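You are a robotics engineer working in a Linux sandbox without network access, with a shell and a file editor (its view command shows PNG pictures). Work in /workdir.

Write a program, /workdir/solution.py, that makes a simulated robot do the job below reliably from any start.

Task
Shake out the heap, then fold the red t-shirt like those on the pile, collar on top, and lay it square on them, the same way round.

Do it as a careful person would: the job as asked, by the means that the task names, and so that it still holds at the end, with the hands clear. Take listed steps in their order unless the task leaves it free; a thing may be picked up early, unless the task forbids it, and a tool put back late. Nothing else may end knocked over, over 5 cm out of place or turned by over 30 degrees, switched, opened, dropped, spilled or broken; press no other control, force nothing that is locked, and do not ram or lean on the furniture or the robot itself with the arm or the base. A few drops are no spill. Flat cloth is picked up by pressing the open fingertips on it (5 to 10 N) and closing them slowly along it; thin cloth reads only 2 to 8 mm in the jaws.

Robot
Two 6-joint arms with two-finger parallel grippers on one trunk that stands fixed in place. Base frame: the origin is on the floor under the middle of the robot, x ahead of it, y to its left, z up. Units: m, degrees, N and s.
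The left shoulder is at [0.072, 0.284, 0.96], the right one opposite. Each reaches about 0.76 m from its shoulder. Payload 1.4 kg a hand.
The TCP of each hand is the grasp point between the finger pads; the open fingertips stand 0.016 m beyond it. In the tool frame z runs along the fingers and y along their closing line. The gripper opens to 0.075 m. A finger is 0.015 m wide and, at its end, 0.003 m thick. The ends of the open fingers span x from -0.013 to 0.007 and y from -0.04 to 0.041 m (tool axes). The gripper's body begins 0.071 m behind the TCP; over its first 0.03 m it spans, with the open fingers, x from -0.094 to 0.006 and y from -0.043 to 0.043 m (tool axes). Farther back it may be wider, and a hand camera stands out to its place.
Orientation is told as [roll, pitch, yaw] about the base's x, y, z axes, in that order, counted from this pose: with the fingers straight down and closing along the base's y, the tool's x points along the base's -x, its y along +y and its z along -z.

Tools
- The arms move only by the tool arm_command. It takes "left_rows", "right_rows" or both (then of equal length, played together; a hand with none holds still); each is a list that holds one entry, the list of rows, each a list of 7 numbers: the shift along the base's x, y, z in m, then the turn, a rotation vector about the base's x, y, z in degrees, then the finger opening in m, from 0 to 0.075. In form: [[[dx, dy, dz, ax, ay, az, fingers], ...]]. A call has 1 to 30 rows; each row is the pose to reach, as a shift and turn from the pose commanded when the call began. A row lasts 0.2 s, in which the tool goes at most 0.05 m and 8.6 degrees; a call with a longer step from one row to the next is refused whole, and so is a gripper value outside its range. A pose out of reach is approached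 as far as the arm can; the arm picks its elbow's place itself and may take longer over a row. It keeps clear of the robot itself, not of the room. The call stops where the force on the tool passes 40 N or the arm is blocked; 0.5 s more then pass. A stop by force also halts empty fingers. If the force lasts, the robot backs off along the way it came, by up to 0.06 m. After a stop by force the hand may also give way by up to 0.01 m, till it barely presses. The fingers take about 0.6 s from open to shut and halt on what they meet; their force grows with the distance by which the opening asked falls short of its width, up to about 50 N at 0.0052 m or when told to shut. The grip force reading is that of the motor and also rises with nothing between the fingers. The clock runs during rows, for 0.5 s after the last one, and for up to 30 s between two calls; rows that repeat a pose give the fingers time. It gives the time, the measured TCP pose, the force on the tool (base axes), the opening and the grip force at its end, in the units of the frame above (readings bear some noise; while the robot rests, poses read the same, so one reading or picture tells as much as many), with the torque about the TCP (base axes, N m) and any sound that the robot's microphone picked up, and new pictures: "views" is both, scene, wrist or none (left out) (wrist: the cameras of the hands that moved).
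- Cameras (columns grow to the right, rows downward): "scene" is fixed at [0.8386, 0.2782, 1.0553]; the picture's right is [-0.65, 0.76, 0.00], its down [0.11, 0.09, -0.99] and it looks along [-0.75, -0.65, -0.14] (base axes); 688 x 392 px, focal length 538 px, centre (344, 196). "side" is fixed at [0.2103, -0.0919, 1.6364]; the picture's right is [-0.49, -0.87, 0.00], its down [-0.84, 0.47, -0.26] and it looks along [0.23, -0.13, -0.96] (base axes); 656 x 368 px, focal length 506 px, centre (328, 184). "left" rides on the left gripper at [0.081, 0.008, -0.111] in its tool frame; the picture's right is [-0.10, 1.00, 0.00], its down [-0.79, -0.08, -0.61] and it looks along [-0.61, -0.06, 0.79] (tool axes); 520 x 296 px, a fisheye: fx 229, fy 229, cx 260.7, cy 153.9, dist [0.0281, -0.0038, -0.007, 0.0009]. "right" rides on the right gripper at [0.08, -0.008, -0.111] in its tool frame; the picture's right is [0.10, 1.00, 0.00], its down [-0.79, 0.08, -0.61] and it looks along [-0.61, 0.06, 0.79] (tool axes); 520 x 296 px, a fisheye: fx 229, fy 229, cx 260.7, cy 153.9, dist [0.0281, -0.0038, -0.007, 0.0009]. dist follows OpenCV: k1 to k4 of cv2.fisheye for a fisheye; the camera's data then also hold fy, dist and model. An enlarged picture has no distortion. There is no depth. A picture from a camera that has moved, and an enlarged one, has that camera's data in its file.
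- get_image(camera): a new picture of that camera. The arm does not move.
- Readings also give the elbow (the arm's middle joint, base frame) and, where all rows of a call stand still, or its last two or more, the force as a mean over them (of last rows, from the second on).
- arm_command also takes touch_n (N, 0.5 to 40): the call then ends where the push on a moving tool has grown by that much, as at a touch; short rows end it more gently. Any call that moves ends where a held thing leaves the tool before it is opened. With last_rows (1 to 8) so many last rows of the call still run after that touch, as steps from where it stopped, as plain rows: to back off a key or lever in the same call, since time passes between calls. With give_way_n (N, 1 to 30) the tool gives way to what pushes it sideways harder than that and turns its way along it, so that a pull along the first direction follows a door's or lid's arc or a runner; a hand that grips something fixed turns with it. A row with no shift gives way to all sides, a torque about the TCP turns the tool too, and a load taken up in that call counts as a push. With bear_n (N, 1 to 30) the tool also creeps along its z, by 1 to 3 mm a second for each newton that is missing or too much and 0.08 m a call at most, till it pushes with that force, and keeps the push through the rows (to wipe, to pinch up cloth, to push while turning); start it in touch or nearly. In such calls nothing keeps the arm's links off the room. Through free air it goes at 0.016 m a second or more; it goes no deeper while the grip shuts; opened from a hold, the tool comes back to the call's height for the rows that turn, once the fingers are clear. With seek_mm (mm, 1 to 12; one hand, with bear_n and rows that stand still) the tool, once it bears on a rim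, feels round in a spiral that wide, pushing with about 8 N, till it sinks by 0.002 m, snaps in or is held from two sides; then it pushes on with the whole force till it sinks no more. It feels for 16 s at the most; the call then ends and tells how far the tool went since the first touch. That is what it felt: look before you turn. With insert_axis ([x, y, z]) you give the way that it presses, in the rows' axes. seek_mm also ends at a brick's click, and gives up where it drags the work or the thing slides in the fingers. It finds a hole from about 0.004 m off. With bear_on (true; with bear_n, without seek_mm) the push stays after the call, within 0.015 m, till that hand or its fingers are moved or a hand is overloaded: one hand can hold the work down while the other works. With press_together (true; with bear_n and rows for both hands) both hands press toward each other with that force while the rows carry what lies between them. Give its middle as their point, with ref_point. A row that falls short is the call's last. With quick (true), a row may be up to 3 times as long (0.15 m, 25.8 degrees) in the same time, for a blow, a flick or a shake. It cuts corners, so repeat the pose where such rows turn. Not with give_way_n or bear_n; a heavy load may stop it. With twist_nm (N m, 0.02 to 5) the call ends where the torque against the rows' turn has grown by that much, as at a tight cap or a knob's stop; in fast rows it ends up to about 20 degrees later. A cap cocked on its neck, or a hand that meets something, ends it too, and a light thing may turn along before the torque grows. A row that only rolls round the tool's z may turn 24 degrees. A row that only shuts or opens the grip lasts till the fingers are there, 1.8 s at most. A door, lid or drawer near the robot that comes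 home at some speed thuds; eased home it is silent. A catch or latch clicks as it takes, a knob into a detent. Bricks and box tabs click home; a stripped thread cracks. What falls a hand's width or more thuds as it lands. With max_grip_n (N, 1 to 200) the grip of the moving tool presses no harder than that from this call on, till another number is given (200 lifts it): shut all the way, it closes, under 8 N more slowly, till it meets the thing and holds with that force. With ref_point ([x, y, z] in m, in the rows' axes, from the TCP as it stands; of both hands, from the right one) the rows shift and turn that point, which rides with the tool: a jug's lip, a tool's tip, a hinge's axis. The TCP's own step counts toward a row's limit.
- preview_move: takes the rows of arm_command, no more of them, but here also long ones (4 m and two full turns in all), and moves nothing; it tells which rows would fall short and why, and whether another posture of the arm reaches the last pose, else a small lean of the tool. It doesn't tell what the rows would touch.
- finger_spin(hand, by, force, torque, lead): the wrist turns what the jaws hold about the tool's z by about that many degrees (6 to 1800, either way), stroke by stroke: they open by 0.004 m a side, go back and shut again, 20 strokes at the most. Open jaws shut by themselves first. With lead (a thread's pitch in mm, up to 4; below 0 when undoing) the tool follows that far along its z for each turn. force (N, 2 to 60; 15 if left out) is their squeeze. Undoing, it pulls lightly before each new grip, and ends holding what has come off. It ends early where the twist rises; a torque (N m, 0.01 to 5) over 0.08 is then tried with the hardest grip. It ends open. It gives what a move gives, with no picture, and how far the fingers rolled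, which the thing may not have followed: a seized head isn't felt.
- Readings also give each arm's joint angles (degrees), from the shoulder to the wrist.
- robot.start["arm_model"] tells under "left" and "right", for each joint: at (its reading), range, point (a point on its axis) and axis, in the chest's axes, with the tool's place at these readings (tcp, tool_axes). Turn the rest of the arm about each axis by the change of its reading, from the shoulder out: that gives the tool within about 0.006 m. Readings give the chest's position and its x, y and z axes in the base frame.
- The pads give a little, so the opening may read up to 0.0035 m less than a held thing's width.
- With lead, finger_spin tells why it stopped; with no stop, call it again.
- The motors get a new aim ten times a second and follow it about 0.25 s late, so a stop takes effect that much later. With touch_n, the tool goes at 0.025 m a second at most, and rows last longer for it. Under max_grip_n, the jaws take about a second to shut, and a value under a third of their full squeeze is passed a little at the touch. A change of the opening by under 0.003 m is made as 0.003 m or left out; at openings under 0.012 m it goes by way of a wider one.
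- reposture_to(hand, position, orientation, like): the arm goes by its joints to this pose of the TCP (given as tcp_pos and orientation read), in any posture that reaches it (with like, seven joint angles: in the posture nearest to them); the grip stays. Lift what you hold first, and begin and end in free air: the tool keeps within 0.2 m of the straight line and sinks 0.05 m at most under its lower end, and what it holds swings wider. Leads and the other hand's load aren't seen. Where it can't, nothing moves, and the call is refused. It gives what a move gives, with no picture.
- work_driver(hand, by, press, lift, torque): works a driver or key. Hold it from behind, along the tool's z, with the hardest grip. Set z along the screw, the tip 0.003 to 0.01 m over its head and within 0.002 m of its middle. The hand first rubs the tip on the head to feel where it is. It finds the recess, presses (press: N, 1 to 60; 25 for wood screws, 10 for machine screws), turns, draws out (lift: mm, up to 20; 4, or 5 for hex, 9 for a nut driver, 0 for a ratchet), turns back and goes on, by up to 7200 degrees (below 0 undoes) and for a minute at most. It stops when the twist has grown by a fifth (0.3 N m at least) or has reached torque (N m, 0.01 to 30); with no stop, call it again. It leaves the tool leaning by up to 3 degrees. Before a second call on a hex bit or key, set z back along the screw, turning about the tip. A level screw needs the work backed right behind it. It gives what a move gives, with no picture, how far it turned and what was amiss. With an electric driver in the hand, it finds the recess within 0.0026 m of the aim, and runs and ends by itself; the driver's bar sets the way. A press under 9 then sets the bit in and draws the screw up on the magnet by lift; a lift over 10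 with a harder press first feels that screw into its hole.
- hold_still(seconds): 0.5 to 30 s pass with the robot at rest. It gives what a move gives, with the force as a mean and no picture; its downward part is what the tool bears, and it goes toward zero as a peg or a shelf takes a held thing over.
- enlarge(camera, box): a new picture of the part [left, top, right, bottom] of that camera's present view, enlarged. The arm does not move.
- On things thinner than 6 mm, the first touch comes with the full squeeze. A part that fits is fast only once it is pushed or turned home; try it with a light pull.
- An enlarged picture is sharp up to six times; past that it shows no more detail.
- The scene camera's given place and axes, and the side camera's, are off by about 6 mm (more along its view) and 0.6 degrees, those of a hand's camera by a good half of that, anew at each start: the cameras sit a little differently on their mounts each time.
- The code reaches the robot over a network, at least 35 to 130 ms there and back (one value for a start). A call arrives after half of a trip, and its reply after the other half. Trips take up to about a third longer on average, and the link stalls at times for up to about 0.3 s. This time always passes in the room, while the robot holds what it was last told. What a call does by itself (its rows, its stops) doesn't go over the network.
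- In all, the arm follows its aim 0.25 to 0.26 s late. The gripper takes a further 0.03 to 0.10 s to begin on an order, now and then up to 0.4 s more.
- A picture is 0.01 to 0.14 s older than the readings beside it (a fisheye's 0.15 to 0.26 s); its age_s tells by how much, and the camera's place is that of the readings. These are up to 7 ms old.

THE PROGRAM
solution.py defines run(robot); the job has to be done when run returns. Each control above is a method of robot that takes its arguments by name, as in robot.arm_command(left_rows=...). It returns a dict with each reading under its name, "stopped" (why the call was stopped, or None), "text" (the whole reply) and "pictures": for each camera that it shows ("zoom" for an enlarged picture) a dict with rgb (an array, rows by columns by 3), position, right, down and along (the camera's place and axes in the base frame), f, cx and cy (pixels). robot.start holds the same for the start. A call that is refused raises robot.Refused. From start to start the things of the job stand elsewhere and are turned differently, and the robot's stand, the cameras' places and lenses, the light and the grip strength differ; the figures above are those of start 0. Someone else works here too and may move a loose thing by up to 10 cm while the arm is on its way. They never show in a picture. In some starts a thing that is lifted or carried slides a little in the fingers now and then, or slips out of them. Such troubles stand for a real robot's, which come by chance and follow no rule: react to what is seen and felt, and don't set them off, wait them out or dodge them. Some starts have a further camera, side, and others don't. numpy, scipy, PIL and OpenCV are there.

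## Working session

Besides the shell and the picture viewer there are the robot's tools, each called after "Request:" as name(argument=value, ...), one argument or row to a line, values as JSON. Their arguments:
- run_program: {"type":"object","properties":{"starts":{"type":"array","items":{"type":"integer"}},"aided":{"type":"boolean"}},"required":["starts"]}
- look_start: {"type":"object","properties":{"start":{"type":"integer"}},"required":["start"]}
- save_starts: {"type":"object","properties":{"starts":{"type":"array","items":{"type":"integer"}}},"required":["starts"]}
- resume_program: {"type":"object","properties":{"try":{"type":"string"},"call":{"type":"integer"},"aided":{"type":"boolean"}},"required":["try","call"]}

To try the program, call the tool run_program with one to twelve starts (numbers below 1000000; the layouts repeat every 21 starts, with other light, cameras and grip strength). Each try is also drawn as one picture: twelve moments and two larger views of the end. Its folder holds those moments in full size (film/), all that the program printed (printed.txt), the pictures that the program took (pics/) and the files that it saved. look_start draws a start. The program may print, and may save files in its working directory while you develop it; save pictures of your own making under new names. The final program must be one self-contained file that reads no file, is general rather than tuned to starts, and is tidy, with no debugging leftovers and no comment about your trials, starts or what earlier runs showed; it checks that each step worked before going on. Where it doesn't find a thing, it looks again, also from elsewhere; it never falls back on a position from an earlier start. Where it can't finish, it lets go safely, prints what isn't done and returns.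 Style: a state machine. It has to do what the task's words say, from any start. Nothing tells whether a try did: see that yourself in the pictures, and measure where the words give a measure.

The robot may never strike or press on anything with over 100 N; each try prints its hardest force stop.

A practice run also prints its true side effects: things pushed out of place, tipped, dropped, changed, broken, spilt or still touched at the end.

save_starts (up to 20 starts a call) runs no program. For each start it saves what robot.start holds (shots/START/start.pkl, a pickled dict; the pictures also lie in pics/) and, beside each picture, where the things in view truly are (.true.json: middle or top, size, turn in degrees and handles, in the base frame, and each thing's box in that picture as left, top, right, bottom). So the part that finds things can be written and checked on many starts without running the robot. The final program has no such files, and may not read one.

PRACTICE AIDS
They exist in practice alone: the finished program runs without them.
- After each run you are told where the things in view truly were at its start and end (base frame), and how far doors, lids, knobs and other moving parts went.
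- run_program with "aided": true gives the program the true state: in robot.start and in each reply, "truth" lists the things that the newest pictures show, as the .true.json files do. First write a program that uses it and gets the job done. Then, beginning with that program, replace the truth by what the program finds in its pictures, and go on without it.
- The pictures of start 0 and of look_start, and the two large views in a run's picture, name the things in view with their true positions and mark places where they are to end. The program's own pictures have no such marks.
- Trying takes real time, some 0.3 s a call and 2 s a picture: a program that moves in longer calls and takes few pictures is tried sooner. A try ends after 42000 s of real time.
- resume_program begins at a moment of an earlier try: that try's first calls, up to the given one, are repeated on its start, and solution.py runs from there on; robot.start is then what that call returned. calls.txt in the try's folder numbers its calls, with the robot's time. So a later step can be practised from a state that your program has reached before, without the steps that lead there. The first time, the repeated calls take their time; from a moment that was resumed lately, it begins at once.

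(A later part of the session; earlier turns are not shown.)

```bash
cd /workdir && cat src/p6_moves.py
```

```text
# ---------------------------------------------------------- handling cloth

ASIDE = {h: forward(h, [-10, 0, 55, 82, 90, 0]) for h in HANDS}
PINCH_Z = TABLE_Z + 0.002


def other(hand):
    return HANDS[1 - HANDS.index(hand)]


def viewpoint(point):
    """The right hand's pose for looking down on this point, past the fingers."""
    outward = np.asarray(point) - BASE['right'][:2]
    past = np.interp(np.linalg.norm(outward), [0.235, 0.32, 0.55], [0, 20, 20])
    return forward('right', [min(heading(outward) + past, 62), 7, 37, 75, 105, -108])


def fingertips_at(hand, point, yaw=0., free=20., lean=0., room=4.):
    """A pose with the fingertips at the point, closing across `yaw` give or take `free`, and fairly upright."""
    options = [(abs(t - lean) + 30 * (d / max(free, 1)) ** 2, yaw + d, t)
               for d in np.arange(-free, free + 1, 5.) for t in range(-30, 47, 2)]
    for _, y, t in sorted(options):
        R = tool(y, t)
        p = np.asarray(point, float) - FINGERTIP * R[:, 2]
        if trunk_gap(p, R) > 0 and slack(hand, p, R) > room and slack(hand, p + 0.05 * UP, R) > 1:
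            return p, R
    raise Trouble(f'the {hand} hand cannot reach {np.round(point, 2)}')


def nearest_to(hand, point, yaw, free, lean=0.):
    """The same, but a point that is too far away is drawn in towards the shoulder."""
    inward = unit(at_height(BASE[hand] - point, 0))
    for distance in np.arange(0.004, 0.15, 0.008):
        try:
            fingertips_at(hand, point + (distance - 0.008) * inward, yaw, free, lean, room=2)
            return fingertips_at(hand, point + max(distance - 0.004, 0) * inward, yaw, free, lean, room=5)
        except Trouble:
            continue
    raise Trouble(f'the {hand} hand cannot reach {np.round(point, 2)}')


def crosswise(hand, point, axis, tilt=0.):
    """A pose with the fingertips at the point that closes along `axis`.

    The fingers point towards the other hand, to keep the wrists apart, and forward by about `tilt`.
    """
    options = [(abs(t - tilt) + 0.7 * abs(inward - 35), t, inward) for t in range(-30, 91, 3) for inward in range(0, 66, 5)]
    for _, t, inward in sorted(options):
        R = rz(axis) @ ry(-t) @ tool(-90 * SIDE[hand], inward)
        p = np.asarray(point, float) - FINGERTIP * R[:, 2]
        if slack(hand, p, R) > 4:
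            return p, R
    raise Trouble(f'the {hand} hand cannot reach {np.round(point, 2)}')


def raised(poses, height):
    return {h: (p + height * UP, R) for h, (p, R) in poses.items()}


def shifted(poses, offsets):
    return {h: (p + at_height(offsets[h], 0), R) for h, (p, R) in poses.items()}


def press_and_close(path, poses, opening, lift):
    """Press the open fingertips on the cloth, close them along it and raise it a little.

    The arm is soft, the more so the farther it reaches: how far it stays above its command tells how hard it presses.
    """
    arms, hands = path.arms, list(poses)

    def by_reach(hand, values):
        return np.interp(np.linalg.norm((poses[hand][0] - BASE[hand])[:2]), [0.3, 0.5, 0.62], values)

    path.fingers(opening, hands).to(raised(poses, 0.05), by_joints=True).to(raised(poses, 0.012), step=0.02)
    path.to({h: (p - by_reach(h, [0.006, 0.011, 0.016]) * UP, R) for h, (p, R) in poses.items()}, rows=3).by(-0.0005 * UP, hands)
    try:
        path.run()
        missing = {h: by_reach(h, [0.008, 0.017, 0.026]) + arms.deeper[h] - arms.lag(h)[2] for h in hands}
        path.each_by({h: -np.clip(missing[h], -0.006, 0.014) * UP for h in hands})
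        path.by(0.002 * UP, hands, opening=0.014, rows=3).by(0.001 * UP, hands, opening=0.).by(0.003 * UP, hands, rows=3)
        path.to(raised(poses, lift), step=0.02).run()
    except Trouble as trouble:
        for h in hands:
            arms.deeper[h] -= 0.003 * (h in str(trouble) and 'force' in str(trouble))
        raise


def pinch(path, cloth, poses, opening=0.035, lift=0.015, thickness=0.):
    """Hover, look and pinch; a hand that catches too little tries again wider and, if it caught nothing, farther in.

    Returns how far off its pose each hand saw the cloth.
    """
    arms, tips = path.arms, {h: p + FINGERTIP * R[:, 2] for h, (p, R) in poses.items()}
    reply = path.fingers(opening, list(poses)).to(raised(poses, 0.05), by_joints=True).wait(2).run(views='wrist')
    offsets = {h: np.maximum(cloth.offset(reply, h, tips[h]), [-trunk_gap(*poses[h]), -np.inf]) for h in poses}
    shifts = dict(offsets)
    for wider, least in ((0., thickness), (0.01, thickness), (0.02, 0.)):
        press_and_close(path, shifted(poses, shifts), opening + wider, lift)
        poses = {h: pose for h, pose in poses.items() if not arms.holds(h, least)}
        if not poses:
            return offsets
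        for h in poses:
            shifts[h] = shifts[h] + 0.006 * (not arms.holds(h)) * cloth.inward(tips[h])
            arms.deeper[h] = min(arms.deeper[h] + 0.0015, 0.004)
        let_go(path, list(poses), opening)
    raise Trouble(f"the {' and the '.join(poses)} hand caught no cloth")


def let_go(path, hands=HANDS, opening=0.03):
    return path.by(0.001 * UP, hands, opening=opening).by(0.002 * UP, hands, rows=2)


def draw_back(path, hands=HANDS):
    return path.each_by({h: 0.02 * UP - 0.05 * path.at[h][1][:, 2] for h in hands}, step=0.03)


class Spread:
    """The shirt, held by two pinches. Each hand keeps its turn against the line between them, so that nothing twists."""

    def __init__(self, arms):
        left, right = (arms.aim[h][0] for h in HANDS)
        self.arms, self.half_span, self.taken_at = arms, max(np.linalg.norm(left - right) / 2, 0.125), (left + right) / 2
        self.rolls = {h: wrap(heading(arms.aim[h][1][:, 1]) - heading(left - right)) for h in HANDS}

    def at(self, x, z, lean, y=0.):
        return {h: leaning(h, [x, y + SIDE[h] * self.half_span, z], 0, lean, np.clip(self.rolls[h], -100, 100)) for h in HANDS}

    def lift(self):
        self.arms.path().to(self.at(0.43, 1.04, 45, self.taken_at[1] / 2)).to(self.at(0.45, 1.27, 75)).run()

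    def stretch(self, most):
        """Part the hands until the cloth holds them back."""
        while self.half_span < most:
            self.half_span = min(self.half_span + 0.02, most)
            self.arms.path().to(self.at(0.45, 1.27, 75)).run()
            held_back = (self.arms.lag('right') - self.arms.lag('left'))[1] / 2
            if held_back > 0.009:
                self.half_span -= held_back
                break

    def shake(self):
        path = self.arms.path()
        for x, z in 3 * [(0.53, 1.21), (0.42, 1.3)]:
            path.to(self.at(x, z, 75), step=0.1495, turn=25).wait(1)
        path.to(self.at(0.45, 1.27, 75)).run(quick=True)

    def put_down(self, path):
        draw_back(let_go(path)).run()

    def lay_away(self, hem_x):
        """Let the lower edge down on the table and lay the rest out beyond it."""
        y, far_x = max(self.half_span - 0.235, 0), max(hem_x + 0.3, 0.66)
        near_x = max(far_x - 0.39, 0.3)
        path = self.arms.path().to(self.at(near_x, 1.17, 60, y)).wait(2).to(self.at(near_x, 1.09, 50, y))
        self.put_down(path.to(self.at(far_x, TABLE_Z + 0.04, 40, y), step=0.04))

    def fling(self, hem_x):
        """Swing the hanging shirt out over the table, draw it down flat towards the robot and let go."""
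        path = self.arms.path()
        path.to(self.at(0.33, 1.22, 70)).run()
        for x, z, lean in ((0.42, 1.22, 70), (0.55, 1.21, 78), (0.66, 1.17, 82), (0.67, 1.15, 82), (0.67, 1.04, 74),
                           (0.63, 0.91, 54), (0.57, 0.83, 36)):
            path.to(self.at(x, z, lean), step=0.149, turn=25)
        path.run(quick=True)
        self.draw_to(hem_x)

    def draw_to(self, hem_x):
        self.put_down(self.arms.path().to(self.at(hem_x + 0.015, TABLE_Z + 0.028, 4), step=0.035))


class Side:
    """A side of the spread shirt: the hand next to it takes the sleeve, and the other hand helps at the corner of the hem."""

    def __init__(self, arms, cloth, shirt, hand):
        helper, sign = other(hand), SIDE[hand]
        self.path, self.cloth, self.shirt, self.hand, self.helper, self.sign = arms.path(), cloth, shirt, hand, helper, sign
        self.holds = {hand: cloth.sleeve_hold(shirt, sign), helper: cloth.hem_corner(shirt, sign) + [0.022, -0.012]}
        excess = cloth.extent(shirt, -sign, ARMPIT, LENGTH) - FOLD_LINE - 0.002
        evening_out = np.clip(excess, -0.01, 0.01) if excess < 0.04 else 0.
        taken_up = np.interp(self.holds[hand][1], [0.175, 0.195], [0.037, 0.031])
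        self.pivots = {hand: FOLD_LINE - evening_out + taken_up / 2, helper: FOLD_LINE + 0.013}
        self.offsets = {h: np.zeros(2) for h in HANDS}
        corner = at_height(shirt.world(self.holds[helper] * [1, sign]), PINCH_Z)
        self.upright = fingertips_at(helper, corner, shirt.angle, 20, room=8)[1]
        self.waiting = {hand: leaning(hand, [0.5, sign * 0.36, 0.92], 0, 15)}

    def pose(self, hand, point, angle):
        """The fingertips at the point, once the side has turned by this angle; the helper leans over with the cloth."""
        if hand == self.hand:
            return nearest_to(hand, point, self.shirt.angle - self.sign * min(angle / 6, 15), 15)
        axis = self.sign * at_height(towards(self.shirt.angle), 0)
        R = from_rotvec(np.interp(angle, [0, 60, 180], [0, 42, 50]) * axis) @ self.upright
        return point - FINGERTIP * R[:, 2], R

    def at(self, hands, angle, above=0., beyond=0.):
        """Poses on the arc over the fold line."""
        def pose(hand):
            (u, v), c, s = self.holds[hand], np.cos(np.radians(angle)), np.sin(np.radians(angle))
            radius = max(v - self.pivots[hand], (v - 0.05) / 2)
            point = self.shirt.world([u, self.sign * (v - radius * (1 - c) - beyond)]) + self.offsets[hand]
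            return self.pose(hand, at_height(point, PINCH_Z + above + 0.7 * radius * s), angle)

        return {h: pose(h) for h in hands}

    def take(self):
        """The helper goes first: leaning over, it makes room for the other hand."""
        self.path.fingers(0.035).to({**self.waiting, **self.at([self.helper], 0, 0.12)}, by_joints=True)
        self.offsets.update(pinch(self.path, self.cloth, self.at([self.helper], 0), lift=0.012))
        self.path.to(self.at([self.helper], 60, 0.01))
        self.offsets.update(pinch(self.path, self.cloth, self.at([self.hand], 0), lift=0.012))
        return self.path.to(self.at(HANDS, 55, 0.01), step=0.035).to(self.at(HANDS, 90, 0.01), step=0.035)

    def fold(self):
        path = self.take().to(self.at(HANDS, 130, 0.01), step=0.035).to(self.at(HANDS, 165, 0.01), step=0.035)
        let_go(path.to(self.at(HANDS, 180, 0.014, -0.003)), opening=0.025).to(self.at(HANDS, 180, 0.024, 0.013))
        path.to({**self.at([self.hand], 180, 0.084, 0.013), **self.at([self.helper], 180, 0.06, 0.08)}, step=0.03)
        path.to({**self.waiting, **self.at([self.helper], 180, 0.12, 0.15)}, by_joints=True).run()

    def turn_over(self, hem_x):
        """Lift the shirt by this side, carry it outward and lay it down on its other face, like a page."""
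        def at(corner, sleeve):
            corner = np.array([hem_x + 0.03, self.sign * corner[0], TABLE_Z + corner[1]])
            sleeve = np.array([min(0.595, corner[0] + apart - 0.04), self.sign * sleeve[0], TABLE_Z + sleeve[1]])
            return {self.helper: self.pose(self.helper, corner, 180), self.hand: leaning(self.hand, sleeve, self.sign * -15, 20)}

        apart = self.holds[self.hand][0] - self.holds[self.helper][0]
        path = self.take().to(at((0.11, 0.2), (0.17, 0.27))).to(at((0.19, 0.33), (0.29, 0.42))).wait(2)
        for corner, sleeve in (((0.12, 0.3), (0.23, 0.36)), ((0., 0.19), (0.1, 0.22)), ((-0.14, 0.025), (-0.04, 0.043))):
            path.to(at(corner, sleeve), step=0.04)
        draw_back(let_go(path)).to(at((-0.22, 0.14), (0.1, 0.2))).run()


def tuck_in(arms, cloth, strip, hand, bulge):
    """Lay what still sticks out beside a folded side inward."""
    def at(v, above=0.):
        return {hand: nearest_to(hand, at_height(strip.world([bulge[0], SIDE[hand] * v]), PINCH_Z + above), strip.angle, 15)}

    path = arms.path(hand)
    offsets = pinch(path, cloth, at(bulge[1] - 0.014), lift=0.012)
    path.to(shifted(at(FOLD_LINE - 0.005, 0.035), offsets)).to(shifted(at(0.058, 0.025), offsets))
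    draw_back(let_go(path, [hand]), [hand]).run()


def across(frame, u, z, half, tilt=0., toe=0.):
    """Poses for both hands on the two sides of a strip, closing along it or, by the angle `toe`, towards its corners."""
    return {h: crosswise(h, at_height(frame.world([u, SIDE[h] * half]), z), frame.angle + SIDE[h] * toe, tilt) for h in HANDS}


def fold_hem_to_collar(arms, cloth, strip, table_edge):
    """Draw the strip nearer by its hem, then turn the hem over to the collar, onto the middle of the shoulders."""
    start = max(0.013, table_edge + 0.025 - strip.origin[0])
    end, (middle, half) = 0.375 - start, cloth.span(strip, start - 0.005, start + 0.03)
    strip = strip.moved([0, middle], heading(np.array([0.34, cloth.span(strip, 0.3, 0.38)[0] - middle])))
    path = arms.path().fingers(0.045).to(across(strip, start, PINCH_Z + 0.08, half + 0.04), by_joints=True)
    offsets = pinch(path, cloth, across(strip, start, PINCH_Z, half), 0.045, thickness=0.0015)
    strip = strip.moved([min(0.225 - strip.origin[0], 0), 0])

    def at(u, z, tilt=0.):
        return shifted(across(strip, u, z, half, tilt), offsets)

    path.to(at(start, 0.765), step=0.03)
    for share, z, tilt in ((0.08, 0.83, 0), (0.25, 0.89, -10), (0.5, 0.915, -20), (0.78, 0.87, -30), (0.93, 0.81, -30), (1, 0.78, -30)):
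        path.to(at(start + share * (end - start), z, tilt), step=0.04)
    let_go(path).to(at(end + 0.025, 0.795, -30)).by(0.06 * UP)
    path.each_by({h: np.array([-0.08, SIDE[h] * 0.08, 0.03]) for h in HANDS}).run()


def swing_round(arms, cloth, parcel, near_x):
    """Pinch the right end of the fold and lead it round, so that the folded shirt trails half round with its fold taut."""
    def at(point, turn, z):
        azimuth = heading(point - BASE['right'][:2])
        for lean in range(0, 50, 2):
            R = tool(azimuth, lean, parcel.angle - 60 + turn - azimuth)
            p = at_height(point, z) - FINGERTIP * R[:, 2]
            if slack('right', p, R) > 4:
                break
        return {'right': (p, R)}

    hold, radius = parcel.world([0.017, 0.02] - parcel.half), 0.17
    path = arms.path('right')
    pinch(path, cloth, at(hold, 0, PINCH_Z + 0.006), opening=0.05, lift=0.012)
    pivot = np.array([near_x, -0.13]) - radius * towards(220)
    for turn in np.linspace(0, 177, 13):
        path.to(at(pivot + radius * towards(220 + turn), 0.96 * turn - parcel.angle, TABLE_Z + 0.02), step=0.025)
    draw_back(let_go(path.wait(1), ['right']), ['right']).run()


def fold_grip(hand, fold, half):
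    """A pose that closes on a corner of the fold, the more aslant the farther away it lies.

    Its outer finger comes down on the table before the inner one presses the cloth flat, so that it takes all layers.
    """
    point = at_height(fold.world([-0.014, SIDE[hand] * half]), PINCH_Z + 0.006)
    for toe, inward in ((30, 35), (35, 37), (42, 39), (50, 40), (60, 41)):
        R = rz(fold.angle + SIDE[hand] * toe) @ ry(8) @ tool(-90 * SIDE[hand], inward)
        p = point - FINGERTIP * R[:, 2]
        if slack(hand, p - 0.02 * UP, R) > 2:
            break
    return p, R


def lay_on_pile(arms, cloth, parcel, pile):
    """Lift the folded shirt by its fold and lay it on the pile, the collar first and facing up."""
    (fold, half), length = cloth.fold_edge(parcel), 2 * parcel.half[0] + 0.009
    grips = {h: fold_grip(h, fold, half) for h in HANDS}
    path = arms.path().fingers(0.055).to({h: (p + [-0.01, SIDE[h] * 0.036, 0.08], R) for h, (p, R) in grips.items()}, by_joints=True)
    offsets = pinch(path, cloth, grips, 0.055, lift=0.02, thickness=0.0055)

    def at(frame, u, z, tilt, toe=0., outward=0.006):
        return shifted(across(frame, u, z, half + outward, tilt, toe), offsets)

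    for u, height, toe in ((-0.04, 0.13, 20), (-0.1, 0.23, 5), (-0.08, 0.28, 0)):
        path.to(at(fold, u, TABLE_Z + height, 10, toe), step=0.04)
    collar = pile.moved([length / 2 + 0.005, -0.002])
    path.to(at(collar, 0.03, PILE_TOP + length + 0.025, 25), step=0.04).wait(1)
    path.to(at(collar, 0.025, PILE_TOP + length - 0.01, 25), step=0.02).wait(2)
    for angle in (20, 40, 60, 78, 90):
        c, s = abs(np.cos(np.radians(angle))), np.sin(np.radians(angle))
        u, z = 0.025 - (length + 0.008) * s ** 1.35, PILE_TOP + 0.013 + (length - 0.023) * c ** 1.35
        path.to(at(collar, u, z, 25 + angle / 3), step=0.03)
    let_go(path.wait(2), opening=0.03).to(at(collar, -length - 0.01, PILE_TOP + 0.036, 55, outward=0.022), step=0.02)
    path.to(at(collar, -length - 0.01, PILE_TOP + 0.11, 40, outward=0.03)).by([0, 0.12, 0.04], ['left']).run()
```

```bash
cd /workdir && cat src/p7_slide.py src/harness.py src/dev.py replay.py; ls runs | tail -40; ls /tmp/*.py | head -80
```

```text
# ------------------------------------------------ sliding the tray and pile
#
# The pile lies where only the right hand reaches, and only two hands can lay the shirt neatly. So the pile is
# towed in by a fingertip on its top and, once the shirt lies on it, pushed back by two fingertips at its side.
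# Either way it runs on an arc whose curvature grows with the distance between its middle and the line of force.
# Places are rows of (x, y, angle).

SHOULDER = BASE['right'][:2]
TOWED_RADIUS, PUSHED_RADIUS = 0.112, 0.095
TOW_AREA = np.array([0.072, 0.053])
PUSH_REACH = (([20, 40, 60, 80, 94, 98], [0.675, 0.65, 0.605, 0.545, 0.51, 0]),
              ([58, 62, 80, 100, 120, 140, 160], [0, 0.59, 0.54, 0.485, 0.44, 0.405, 0.38]))
TRAY_STOPOVER = Frame(0.56, 0.07, 80)


def wall_pose(wall, above=0.):
    return at_height(wall.origin, TABLE_Z + 0.042 + above), tool(wall.angle, 46)


def tray_grip(tray, goal):
    """A hand and a place on the tray's walls that it reaches both before and after the slide, or None."""
    length, width = tray.half
    holds = [((-length + 0.045, width - 0.002), 0), ((-length + 0.025, width - 0.002), 0), ((length - 0.045, width - 0.002), 180),
             ((-length + 0.002, width - 0.045), -90), ((length - 0.002, width - 0.045), -90)]
    for hand in ('right', 'left'):
        for hold in holds:
            poses = [wall_pose(place.moved(*hold), above) for place in (tray, goal) for above in (0, 0.08)]
            if all(slack(hand, p + 0.006 * unit(BASE[hand] - p), R) > 1 and trunk_gap(p, R) > 0 for p, R in poses):
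                return hand, hold


def slide_tray(arms, tray, goal):
    """Pinch the tray's wall and slide it to the goal or, if no grip allows that, to a stopover; returns where to."""
    goal = goal if tray_grip(tray, goal) else TRAY_STOPOVER
    if not tray_grip(tray, goal):
        raise Trouble('the tray is out of reach')
    hand, hold = tray_grip(tray, goal)
    start, end = tray.moved(*hold), goal.moved(*hold)

    def at(wall, above=0.):
        return {hand: wall_pose(wall, above)}

    path = arms.path(hand).fingers(0.06).to(at(start, 0.08), by_joints=True).to(at(start), step=0.02)
    path.fingers(0.).wait(1).run(max_grip_n=15)
    if not arms.holds(hand):
        raise Trouble("the fingers missed the tray's wall")
    if hand == 'right' and np.linalg.norm(end.origin - start.origin) > 0.2:
        azimuth = 0.7 * max(heading(wall.origin - SHOULDER) for wall in (start, end))
        reach = max(np.linalg.norm(wall.origin - SHOULDER) for wall in (start, end)) - 0.04
        path.to(at(Frame(*SHOULDER + reach * towards(azimuth), azimuth + 25), 0.002), step=0.03, turn=6)
    path.to(at(end, 0.002), step=0.03, turn=6).wait(1).run()
    let_go(path, [hand], 0.04).to(at(end, 0.08), step=0.03).run(max_grip_n=200)
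    return Box(*goal.place, tray.half)


def on_arc(start, end, share):
    """The place after this share of the arc from start to end."""
    turn = end[..., 2] - start[..., 2]
    scale = share * np.sinc(share * turn / 360) / np.sinc(turn / 360)
    chord = turned(end[..., :2] - start[..., :2], (share - 1) * turn / 2) * scale[..., None]
    return start + np.concatenate([chord, share * turn[..., None]], -1)


def course_of(start, end):
    """The way that the pile's middle goes along the arc, in the pile's own axes, and its turn in radians."""
    turn = end[..., 2] - start[..., 2]
    return turned(end[..., :2] - start[..., :2], -start[..., 2] - turn / 2) / np.sinc(turn / 360)[..., None], np.radians(turn)


def tow_holds(start, end, half):
    """Where on the pile to press for each arc, and a cost that is infinite where it can't be done."""
    course, turn = course_of(start, end)
    length = np.linalg.norm(course, axis=-1) + 1e-9
    course = course / length[..., None]
    ahead = np.linspace(-0.06, 0.08, 8)[:, None]
    holds = ahead[..., None] * course + (TOWED_RADIUS ** 2 * turn / length)[..., None] * course[..., ::-1] * [1, -1]
    costs = np.where((abs(holds) < TOW_AREA).all(-1), length * (2 + 40 * np.maximum(0.03 - ahead, 0)), np.inf)
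    for share in (0, 0.5, 1):
        place = on_arc(start, end, share)
        point = place[..., :2] + turned(holds, place[..., 2])
        reach = np.linalg.norm(point - SHOULDER, axis=-1)
        costs += np.where((point[..., 0] > 0.28) & (reach < 0.675), 4 * np.maximum(reach - 0.58, 0), np.inf)
    best = costs.argmin(0), np.arange(len(turn))
    return holds[best], costs[best]


def push_holds(start, end, half):
    """For each arc: where on the pile's side to push, heading which way and with which roll of the hand; and the cost."""
    course, turn = course_of(start, end)
    face = np.round(heading(course) / 90)
    ahead, aside = (turned(course, -90 * face) + 1e-9).T
    depth, width = np.where(face % 2, half[1], half[0]), np.where(face % 2, half[0], half[1])
    line = -(PUSHED_RADIUS ** 2 * turn + depth * aside) / ahead
    offset = np.clip(line, 0.058 - width, width - 0.058)
    hold = turned(np.column_stack([-depth, offset]), 90 * face)
    slant, beside = abs(aside / ahead) / 0.45, abs(line - offset) / 0.025
    costs = np.where((slant < 1) & (beside < 1), 2 * ahead + 0.5 * slant ** 4 + 0.5 * beside ** 4, np.inf) + [[0], [0.3]]
    for share in (0, 0.5, 1):
        place = on_arc(start, end, share)
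        point, direction = place[:, :2] + turned(hold, place[:, 2]), place[:, 2] + 90 * face
        across_arm = abs(wrap(direction - heading(point - SHOULDER)))
        spare = np.array([np.interp(across_arm, *reach) for reach in PUSH_REACH]) - np.linalg.norm(point - SHOULDER, axis=-1)
        behind = point - (0.16 if share else 0.19) * towards(direction)
        clear = (behind[:, 0] > TRUNK_FRONT + 0.02) | (behind[:, 1] < -TRUNK_HALF_WIDTH - 0.12)
        costs += np.where((spare > 0) & clear, 5 * np.maximum(0.03 - spare, 0), np.inf)
    return np.column_stack([hold, 90 * face, 180 * costs.argmin(0)]), costs.min(0)


def plan_slide(pile, goal, tolerance, holds_for, allowed):
    """The first arc, as (hold, end), of the cheapest way to the goal; None if it is best to stay.

    Random arcs are added backwards from the goal; of the places they start at, the best in each neighbourhood is kept.
    """
    def arcs(starts, ends):
        holds, costs = holds_for(starts, ends, pile.half)
        free = allowed(on_arc(starts, ends, 0.33)) & allowed(on_arc(starts, ends, 0.67)) & allowed(ends)
        length, turn = np.linalg.norm((ends - starts)[:, :2], axis=1), abs(ends - starts)[:, 2]
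        inexact = (0.08 * length * (1 + turn / 30) / (tolerance[0] + 0.12 * np.linalg.norm((ends - goal)[:, :2], axis=1))) ** 2
        return holds, np.where(free & (length < 0.3) & (turn < 100), 1 + costs + inexact, np.inf)

    def off_goal(places):
        off = places - goal
        return ((off[..., :2] / tolerance[:2]) ** 2).sum(-1) + (wrap(off[..., 2]) / tolerance[2]) ** 2

    random = np.random.default_rng(0)
    close = goal + random.normal(size=(3000, 3)) * tolerance * 2 * random.uniform(0, 1.4, (3000, 1)) ** 2
    places, to_go = close, off_goal(close)
    for _ in range(5):
        parents = random.integers(len(places), size=20000)
        length = random.uniform(0.02, 0.3, len(parents))
        turn = random.uniform(-1, 1, len(parents)) * np.minimum(750 * length, 100)
        starts = places[parents] + np.column_stack([length[:, None] * towards(random.uniform(0, 360, len(parents))), turn])
        places, to_go = np.vstack([places, starts]), np.r_[to_go, to_go[parents] + arcs(starts, places[parents])[1]]
        order = np.argsort(to_go)[:np.isfinite(to_go).sum()]
        cells = np.round(places[order] / [0.02, 0.02, 10]) @ [1e6, 1e3, 1]
        keep = order[np.unique(cells, return_index=True)[1]]
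        places, to_go = places[keep], to_go[keep]
    ends, to_go = np.vstack([close, places]), np.r_[off_goal(close), to_go]
    ends[:, 2] = pile.angle + wrap(ends[:, 2] - pile.angle)
    holds, costs = arcs(np.broadcast_to(pile.place, ends.shape), ends)
    best = (costs + to_go).argmin()
    return (holds[best], ends[best]) if costs[best] + to_go[best] < off_goal(pile.place) else None


def tow(arms, hold, start, end):
    """Press on the pile at `hold` and lead it along the arc, turning the fingers with it."""
    places = [on_arc(start, end, share) for share in np.linspace(0, 1, 7)]
    points = [Frame(*place).world(hold) for place in places]
    spin = np.array([place[2] - heading(point - SHOULDER) for place, point in zip(places, points)])

    def at(i, above=None):
        outward = points[i] - SHOULDER
        depth = np.interp(np.linalg.norm(outward), [0.25, 0.33, 0.48, 0.62], [0.012, 0.018, 0.027, 0.038])
        for lean in range(10, 60, 2):
            R = tool(heading(outward), lean, np.clip(spin[i] - spin[3], -60, 60))
            p = at_height(points[i], PILE_TOP) - FINGERTIP * R[:, 2]
            if slack('right', p - depth * UP, R) > 4:
                break
        return {'right': (p + (-depth if above is None else above) * UP, R)}

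    path = arms.path('right').fingers(0.)
    path.to(at(0, 0.08), by_joints=True).to(at(0, 0.012), step=0.025).to(at(0), step=0.015).wait(1)
    for i in range(1, len(points)):
        path.to(at(i), step=0.03)
    path.wait(1).to(at(-1, 0.02), step=0.02).to(at(-1, 0.08)).run()


def push(arms, hold, start, end):
    """Push the pile's lowest shirt along the arc, with both open fingertips just over the table, which they feel for first."""
    leans = sorted(range(14, 31 if hold[3] else 47, 2), key=lambda lean: abs(lean - (24 if hold[3] else 38)))

    def at(share, back=0., above=0.):
        contact = Frame(*on_arc(start, end, share)).moved(hold[:2], hold[2])
        tips = at_height(contact.world([-back - (0.006 if hold[3] else 0.01), 0]), TABLE_Z - 0.003 + above)
        poses = [(tips - FINGERTIP * R[:, 2], R) for R in (tool(contact.angle, lean, hold[3]) for lean in leans)]
        return {'right': next((pose for pose in poses if slack('right', *pose) > 3), poses[0])}

    path = arms.path('right').fingers(0.075)
    path.to(at(0, 0.035, 0.12), by_joints=True).to(at(0, 0.035, 0.025), step=0.035).to(at(0, 0.035), step=0.007).run()
    above = np.clip(arms.lag('right')[2] + 0.006, 0.009, 0.017)
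    path.to(at(0, 0.035, above)).to(at(0, 0, above), step=0.02).run()
    for share in np.linspace(0, 1, 7)[1:]:
        path.to(at(share, -0.005 * share, above), step=0.025, turn=6)
    path.to(at(1, 0.03, 0.02), step=0.025).to(at(1, 0.04, 0.12)).run()
"""Dev harness: logs states, keeps replies, can begin at a given state."""
from dev import *
import prog
from prog import *
prog.print=log
class Stop(Exception): pass
def show(x):
    if isinstance(x,Box): return f'Box({x.place} {2*x.half})'
    if isinstance(x,Frame): return f'Frame({x.place})'
    if isinstance(x,(Arms,Eyes,View,Cloth,Path,dict)) or callable(x): return '.'
    if isinstance(x,float): return '%.3f'%x
    if isinstance(x,(tuple,list)): return '('+', '.join(map(show,x))+')'
    return str(x)
def spy(name):
    f=getattr(prog,name)
    def g(*a,**k):
        if name.startswith(('find','neckline','plan')):
            r=f(*a,**k); log('   ',name,*map(show,a),'->',show(r) if not isinstance(r,Cloth) else 'area %.3f len %.3f hem %.2f'%(r.area,np.ptp(r.outline[:,0]),r.hem()[1])); return r
        log('  >',name,*map(show,a)); return f(*a,**k)
    setattr(prog,name,g)
for n in 'find_tray find_pile find_stack find_parcel find_cloth neckline plan_slide slide_tray tow push swing_round lay_on_pile fold_hem_to_collar tuck_in'.split(): spy(n)
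def spy_method(name):
    f=getattr(Job,name)
    def g(s,*a,**k): log('  >>',name,*map(show,a)); return f(s,*a,**k)
    setattr(Job,name,g)
for n in 'shake_by_ends shake_by_hem move_to_middle turn_over draw_nearer'.split(): spy_method(n)
_off=Cloth.offset
def offset(s,reply,hand,point):
    r=_off(s,reply,hand,point); log('    offset',hand,point,r); return r
Cloth.offset=offset
def spy_spread(name):
    f=getattr(Spread,name)
    def g(s,*a,**k):
        r=f(s,*a,**k); log('    held',name,*map(show,a),'half_span %.3f'%s.half_span,[round(v) for v in s.rolls.values()])
        if name in('stretch','shake') and s.arms.robot.peek: s.arms.robot.get_image(camera='scene')
        return r
    setattr(Spread,name,g)
for n in 'stretch shake lay_away fling draw_to'.split(): spy_spread(n)
_fof=Cloth.flaw_of_fold
def flaw_of_fold(s,frame,side):
    log('    widths',side,[round(float(s.extent(frame,side,u,u+.06)),3) for u in np.arange(.02,.36,.06)]); return _fof(s,frame,side)
Cloth.flaw_of_fold=flaw_of_fold
_side=Side.take
def take(s):
    log('  > fold_side . .',show(s.shirt),s.hand,s.holds); return _side(s)
Side.take=take
_body=Cloth.body
def body(s,guess,h):
    frame,half=_body(s,guess,h); log('    body',show(frame),'half %.3f'%half,'neck',frame.local(s.neck(frame).origin),'sleeves',[float(round(s.extent(frame,k,ARMPIT-.03,LENGTH),3)) for k in(1,-1)],[s.flaw_of_side(frame,k) for k in(1,-1)] if h>.1 else ''); return frame,half
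Cloth.body=body
STATES='find_table park_tray inspect_shirt fold_left fold_right fold_in_half turn_round check_turn fetch_pile stack check_stack take_off return_pile return_tray finish'.split()
def go(robot,begin=None,stop=(),cls=Job,minutes=600,peek=False):
    t0=time.time()
    rec=Rec(robot); rec.peek=peek; job=rec.job=cls(rec)
    def wrap_state(name,f):
        def g():
            log('==',name,'call',rec.n,'t %.0f'%job.arms.reply['t'],'min %.0f'%((time.time()-t0)/60))
            if name in stop or time.time()-t0>60*minutes: raise Stop
            return f()
        g.__name__=name; return g
    for n in STATES: setattr(job,n,wrap_state(n,getattr(job,n)))
    if begin:
        def find_table(): return begin(job)
        job.find_table=find_table
    try: job.run()
    except Stop: pass
    except Exception:
        import traceback; log(traceback.format_exc()); print('CRASH')
    return job
def old_calibration(job,*specs):
    for run,n in specs: job.eyes.calibrate(load(run)[n][3])
import sys,time,pickle,re,os
sys.path.insert(0,'/workdir/src')
import numpy as np, cv2
np.set_printoptions(precision=3,suppress=True,linewidth=200)
def log(*a):
    with open('log.txt','a') as f: f.write(' '.join(map(str,a))+'\n')
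def start_no(): return int(re.search(r'start(\d+)',os.getcwd()).group(1))
class Rec:
    """Dev wrapper: logs and keeps every reply."""
    def __init__(s,robot):
        s._r=robot; s.start=robot.start; s.Refused=robot.Refused; s.n=0; s.T={}; s.job=None; s.dump('start',{},robot.start)
    def dump(s,name,kw,r):
        for t in r.get('truth',[]): s.T[t['name']]=t
        with open('rec.pkl','ab') as f: pickle.dump((s.n,name,kw,r),f)
    def __getattr__(s,name):
        def call(**kw):
            t=time.time(); r=getattr(s._r,name)(**kw); s.n+=1; s.dump(name,kw,r)
            if name=='arm_command':
                extra=[l for l in r['text'].split('\n') if l and not l.startswith(('t:','left_','right_','chest','left joint','right joint'))]
                o=f"#{s.n} t{r['t']:.1f} {time.time()-t:.0f}s"
                for h in('left','right'):
                    if h+'_rows' in kw: o+=f" | {h[0]} {np.array(r[h+'_tcp_pos'])} F{np.array(r[h+'_force']).round().astype(int)} w{r[h+'_gripper_width']*1000:.1f} g{r[h+'_grip_force']:.0f}"
                log(o,r['stopped'] or '',*extra)
                for t in r.get('truth',[]):
                    if not kw.get('views'): break
                    if t['name'].startswith('red'): log('     truth red',t.get('centre'),t.get('own_corners'),t.get('neck'),t.get('lies_open'),t.get('top_z'))
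                    else: log('     truth',t['name'][:13],t.get('centre'),t.get('yaw'),t.get('tilt'))
            return r
        return call
def load(run):
    o=[]
    with open(f'/workdir/runs/{run}/rec.pkl','rb') as f:
        while True:
            try: o.append(pickle.load(f))
            except EOFError: return o
def picture(top): return (np.clip(top.rgb[::-1,::-1,::-1],0,1.4)*180).astype(np.uint8).copy()
def px(top,p): return (np.array(top.rgb.shape[1::-1])-1-((np.asarray(p)[...,:2]-top.origin)/top.cell)[...,::-1]).round().astype(np.int32)
def sheet(ims,cols,out='/workdir/view/a.jpg'):
    H=max(i.shape[0] for i in ims); W=max(i.shape[1] for i in ims); ims=[np.pad(i,((0,H-i.shape[0]),(0,W-i.shape[1]),(0,0))) for i in ims]
    while len(ims)%cols: ims.append(np.zeros_like(ims[0]))
    cv2.imwrite(out,np.vstack([np.hstack(ims[i:i+cols]) for i in range(0,len(ims),cols)]))
"""replay.py RUN : runs solution.py against the recorded replies, as far as the calls are of the same kind"""
import sys,os,runpy; sys.path.insert(0,'/workdir/src')
from dev import load
L=load(sys.argv[1]); d='/tmp/replay_'+sys.argv[1]; os.makedirs(d,exist_ok=True); os.chdir(d); os.system('rm -f *')
class End(BaseException): pass
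class R:
    class Refused(Exception): pass
    start=L[0][3]; n=0
    def __getattr__(s,name):
        def call(**kw):
            s.n+=1
            if s.n>=len(L) or L[s.n][1]!=name or kw.get('views')!=L[s.n][2].get('views'): raise End(f'diverged at {s.n}/{len(L)}')
            return L[s.n][3]
        return call
try: runpy.run_path('/workdir/solution.py')['run'](R()); print('ran to the end')
except End as e: print(e)
030_start98
030_start99
031_start105
031_start106
031_start108
031_start109
031_start110
031_start111
031_start112
031_start115
031_start116
031_start119
031_start121
031_start125
032_start106
033_start106
034_start126
034_start127
034_start130
034_start133
034_start134
034_start135
034_start136
034_start138
034_start139
034_start143
034_start144
034_start146
035_start147
035_start149
035_start151
035_start154
035_start155
035_start156
035_start157
035_start158
035_start160
035_start161
035_start163
035_start165
/tmp/a.py
/tmp/a1.py
/tmp/a2.py
/tmp/a3.py
/tmp/a4.py
/tmp/a5.py
/tmp/a6.py
/tmp/a7.py
/tmp/c1.py
/tmp/c2.py
/tmp/c30.py
/tmp/c31.py
/tmp/e1.py
/tmp/e2.py
/tmp/e3.py
/tmp/e35.py
/tmp/e35b.py
/tmp/e35c.py
/tmp/e35d.py
/tmp/e35e.py
/tmp/ed30a.py
/tmp/ed30b.py
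/tmp/ed30c.py
/tmp/ed30d.py
/tmp/ed30e.py
/tmp/ed31a.py
/tmp/ed31b.py
/tmp/ed32a.py
/tmp/ed33a.py
/tmp/edit1.py
/tmp/f1.py
/tmp/fit.py
/tmp/g1.py
/tmp/g2.py
/tmp/g3.py
/tmp/h1.py
/tmp/h30.py
/tmp/j1.py
/tmp/j2.py
/tmp/j3.py
/tmp/j4.py
/tmp/j5.py
/tmp/j6.py
/tmp/k1.py
/tmp/k10.py
/tmp/k11.py
/tmp/k2.py
/tmp/k3.py
/tmp/k4.py
/tmp/k5.py
/tmp/k6.py
/tmp/k7.py
/tmp/k8.py
/tmp/k9.py
/tmp/lag.py
/tmp/n1.py
/tmp/n2.py
/tmp/o1.py
/tmp/o2.py
/tmp/o3.py
/tmp/o30.py
/tmp/p1.py
/tmp/p6_old.py
/tmp/q1.py
/tmp/r1.py
/tmp/r2.py
/tmp/r3.py
/tmp/r4.py
/tmp/r5.py
/tmp/r6.py
/tmp/s1.py
/tmp/s2.py
/tmp/s3.py
/tmp/s4.py
/tmp/t.py
/tmp/t1.py
/tmp/t2.py
/tmp/t3.py
/tmp/t4.py
/tmp/t5.py
```

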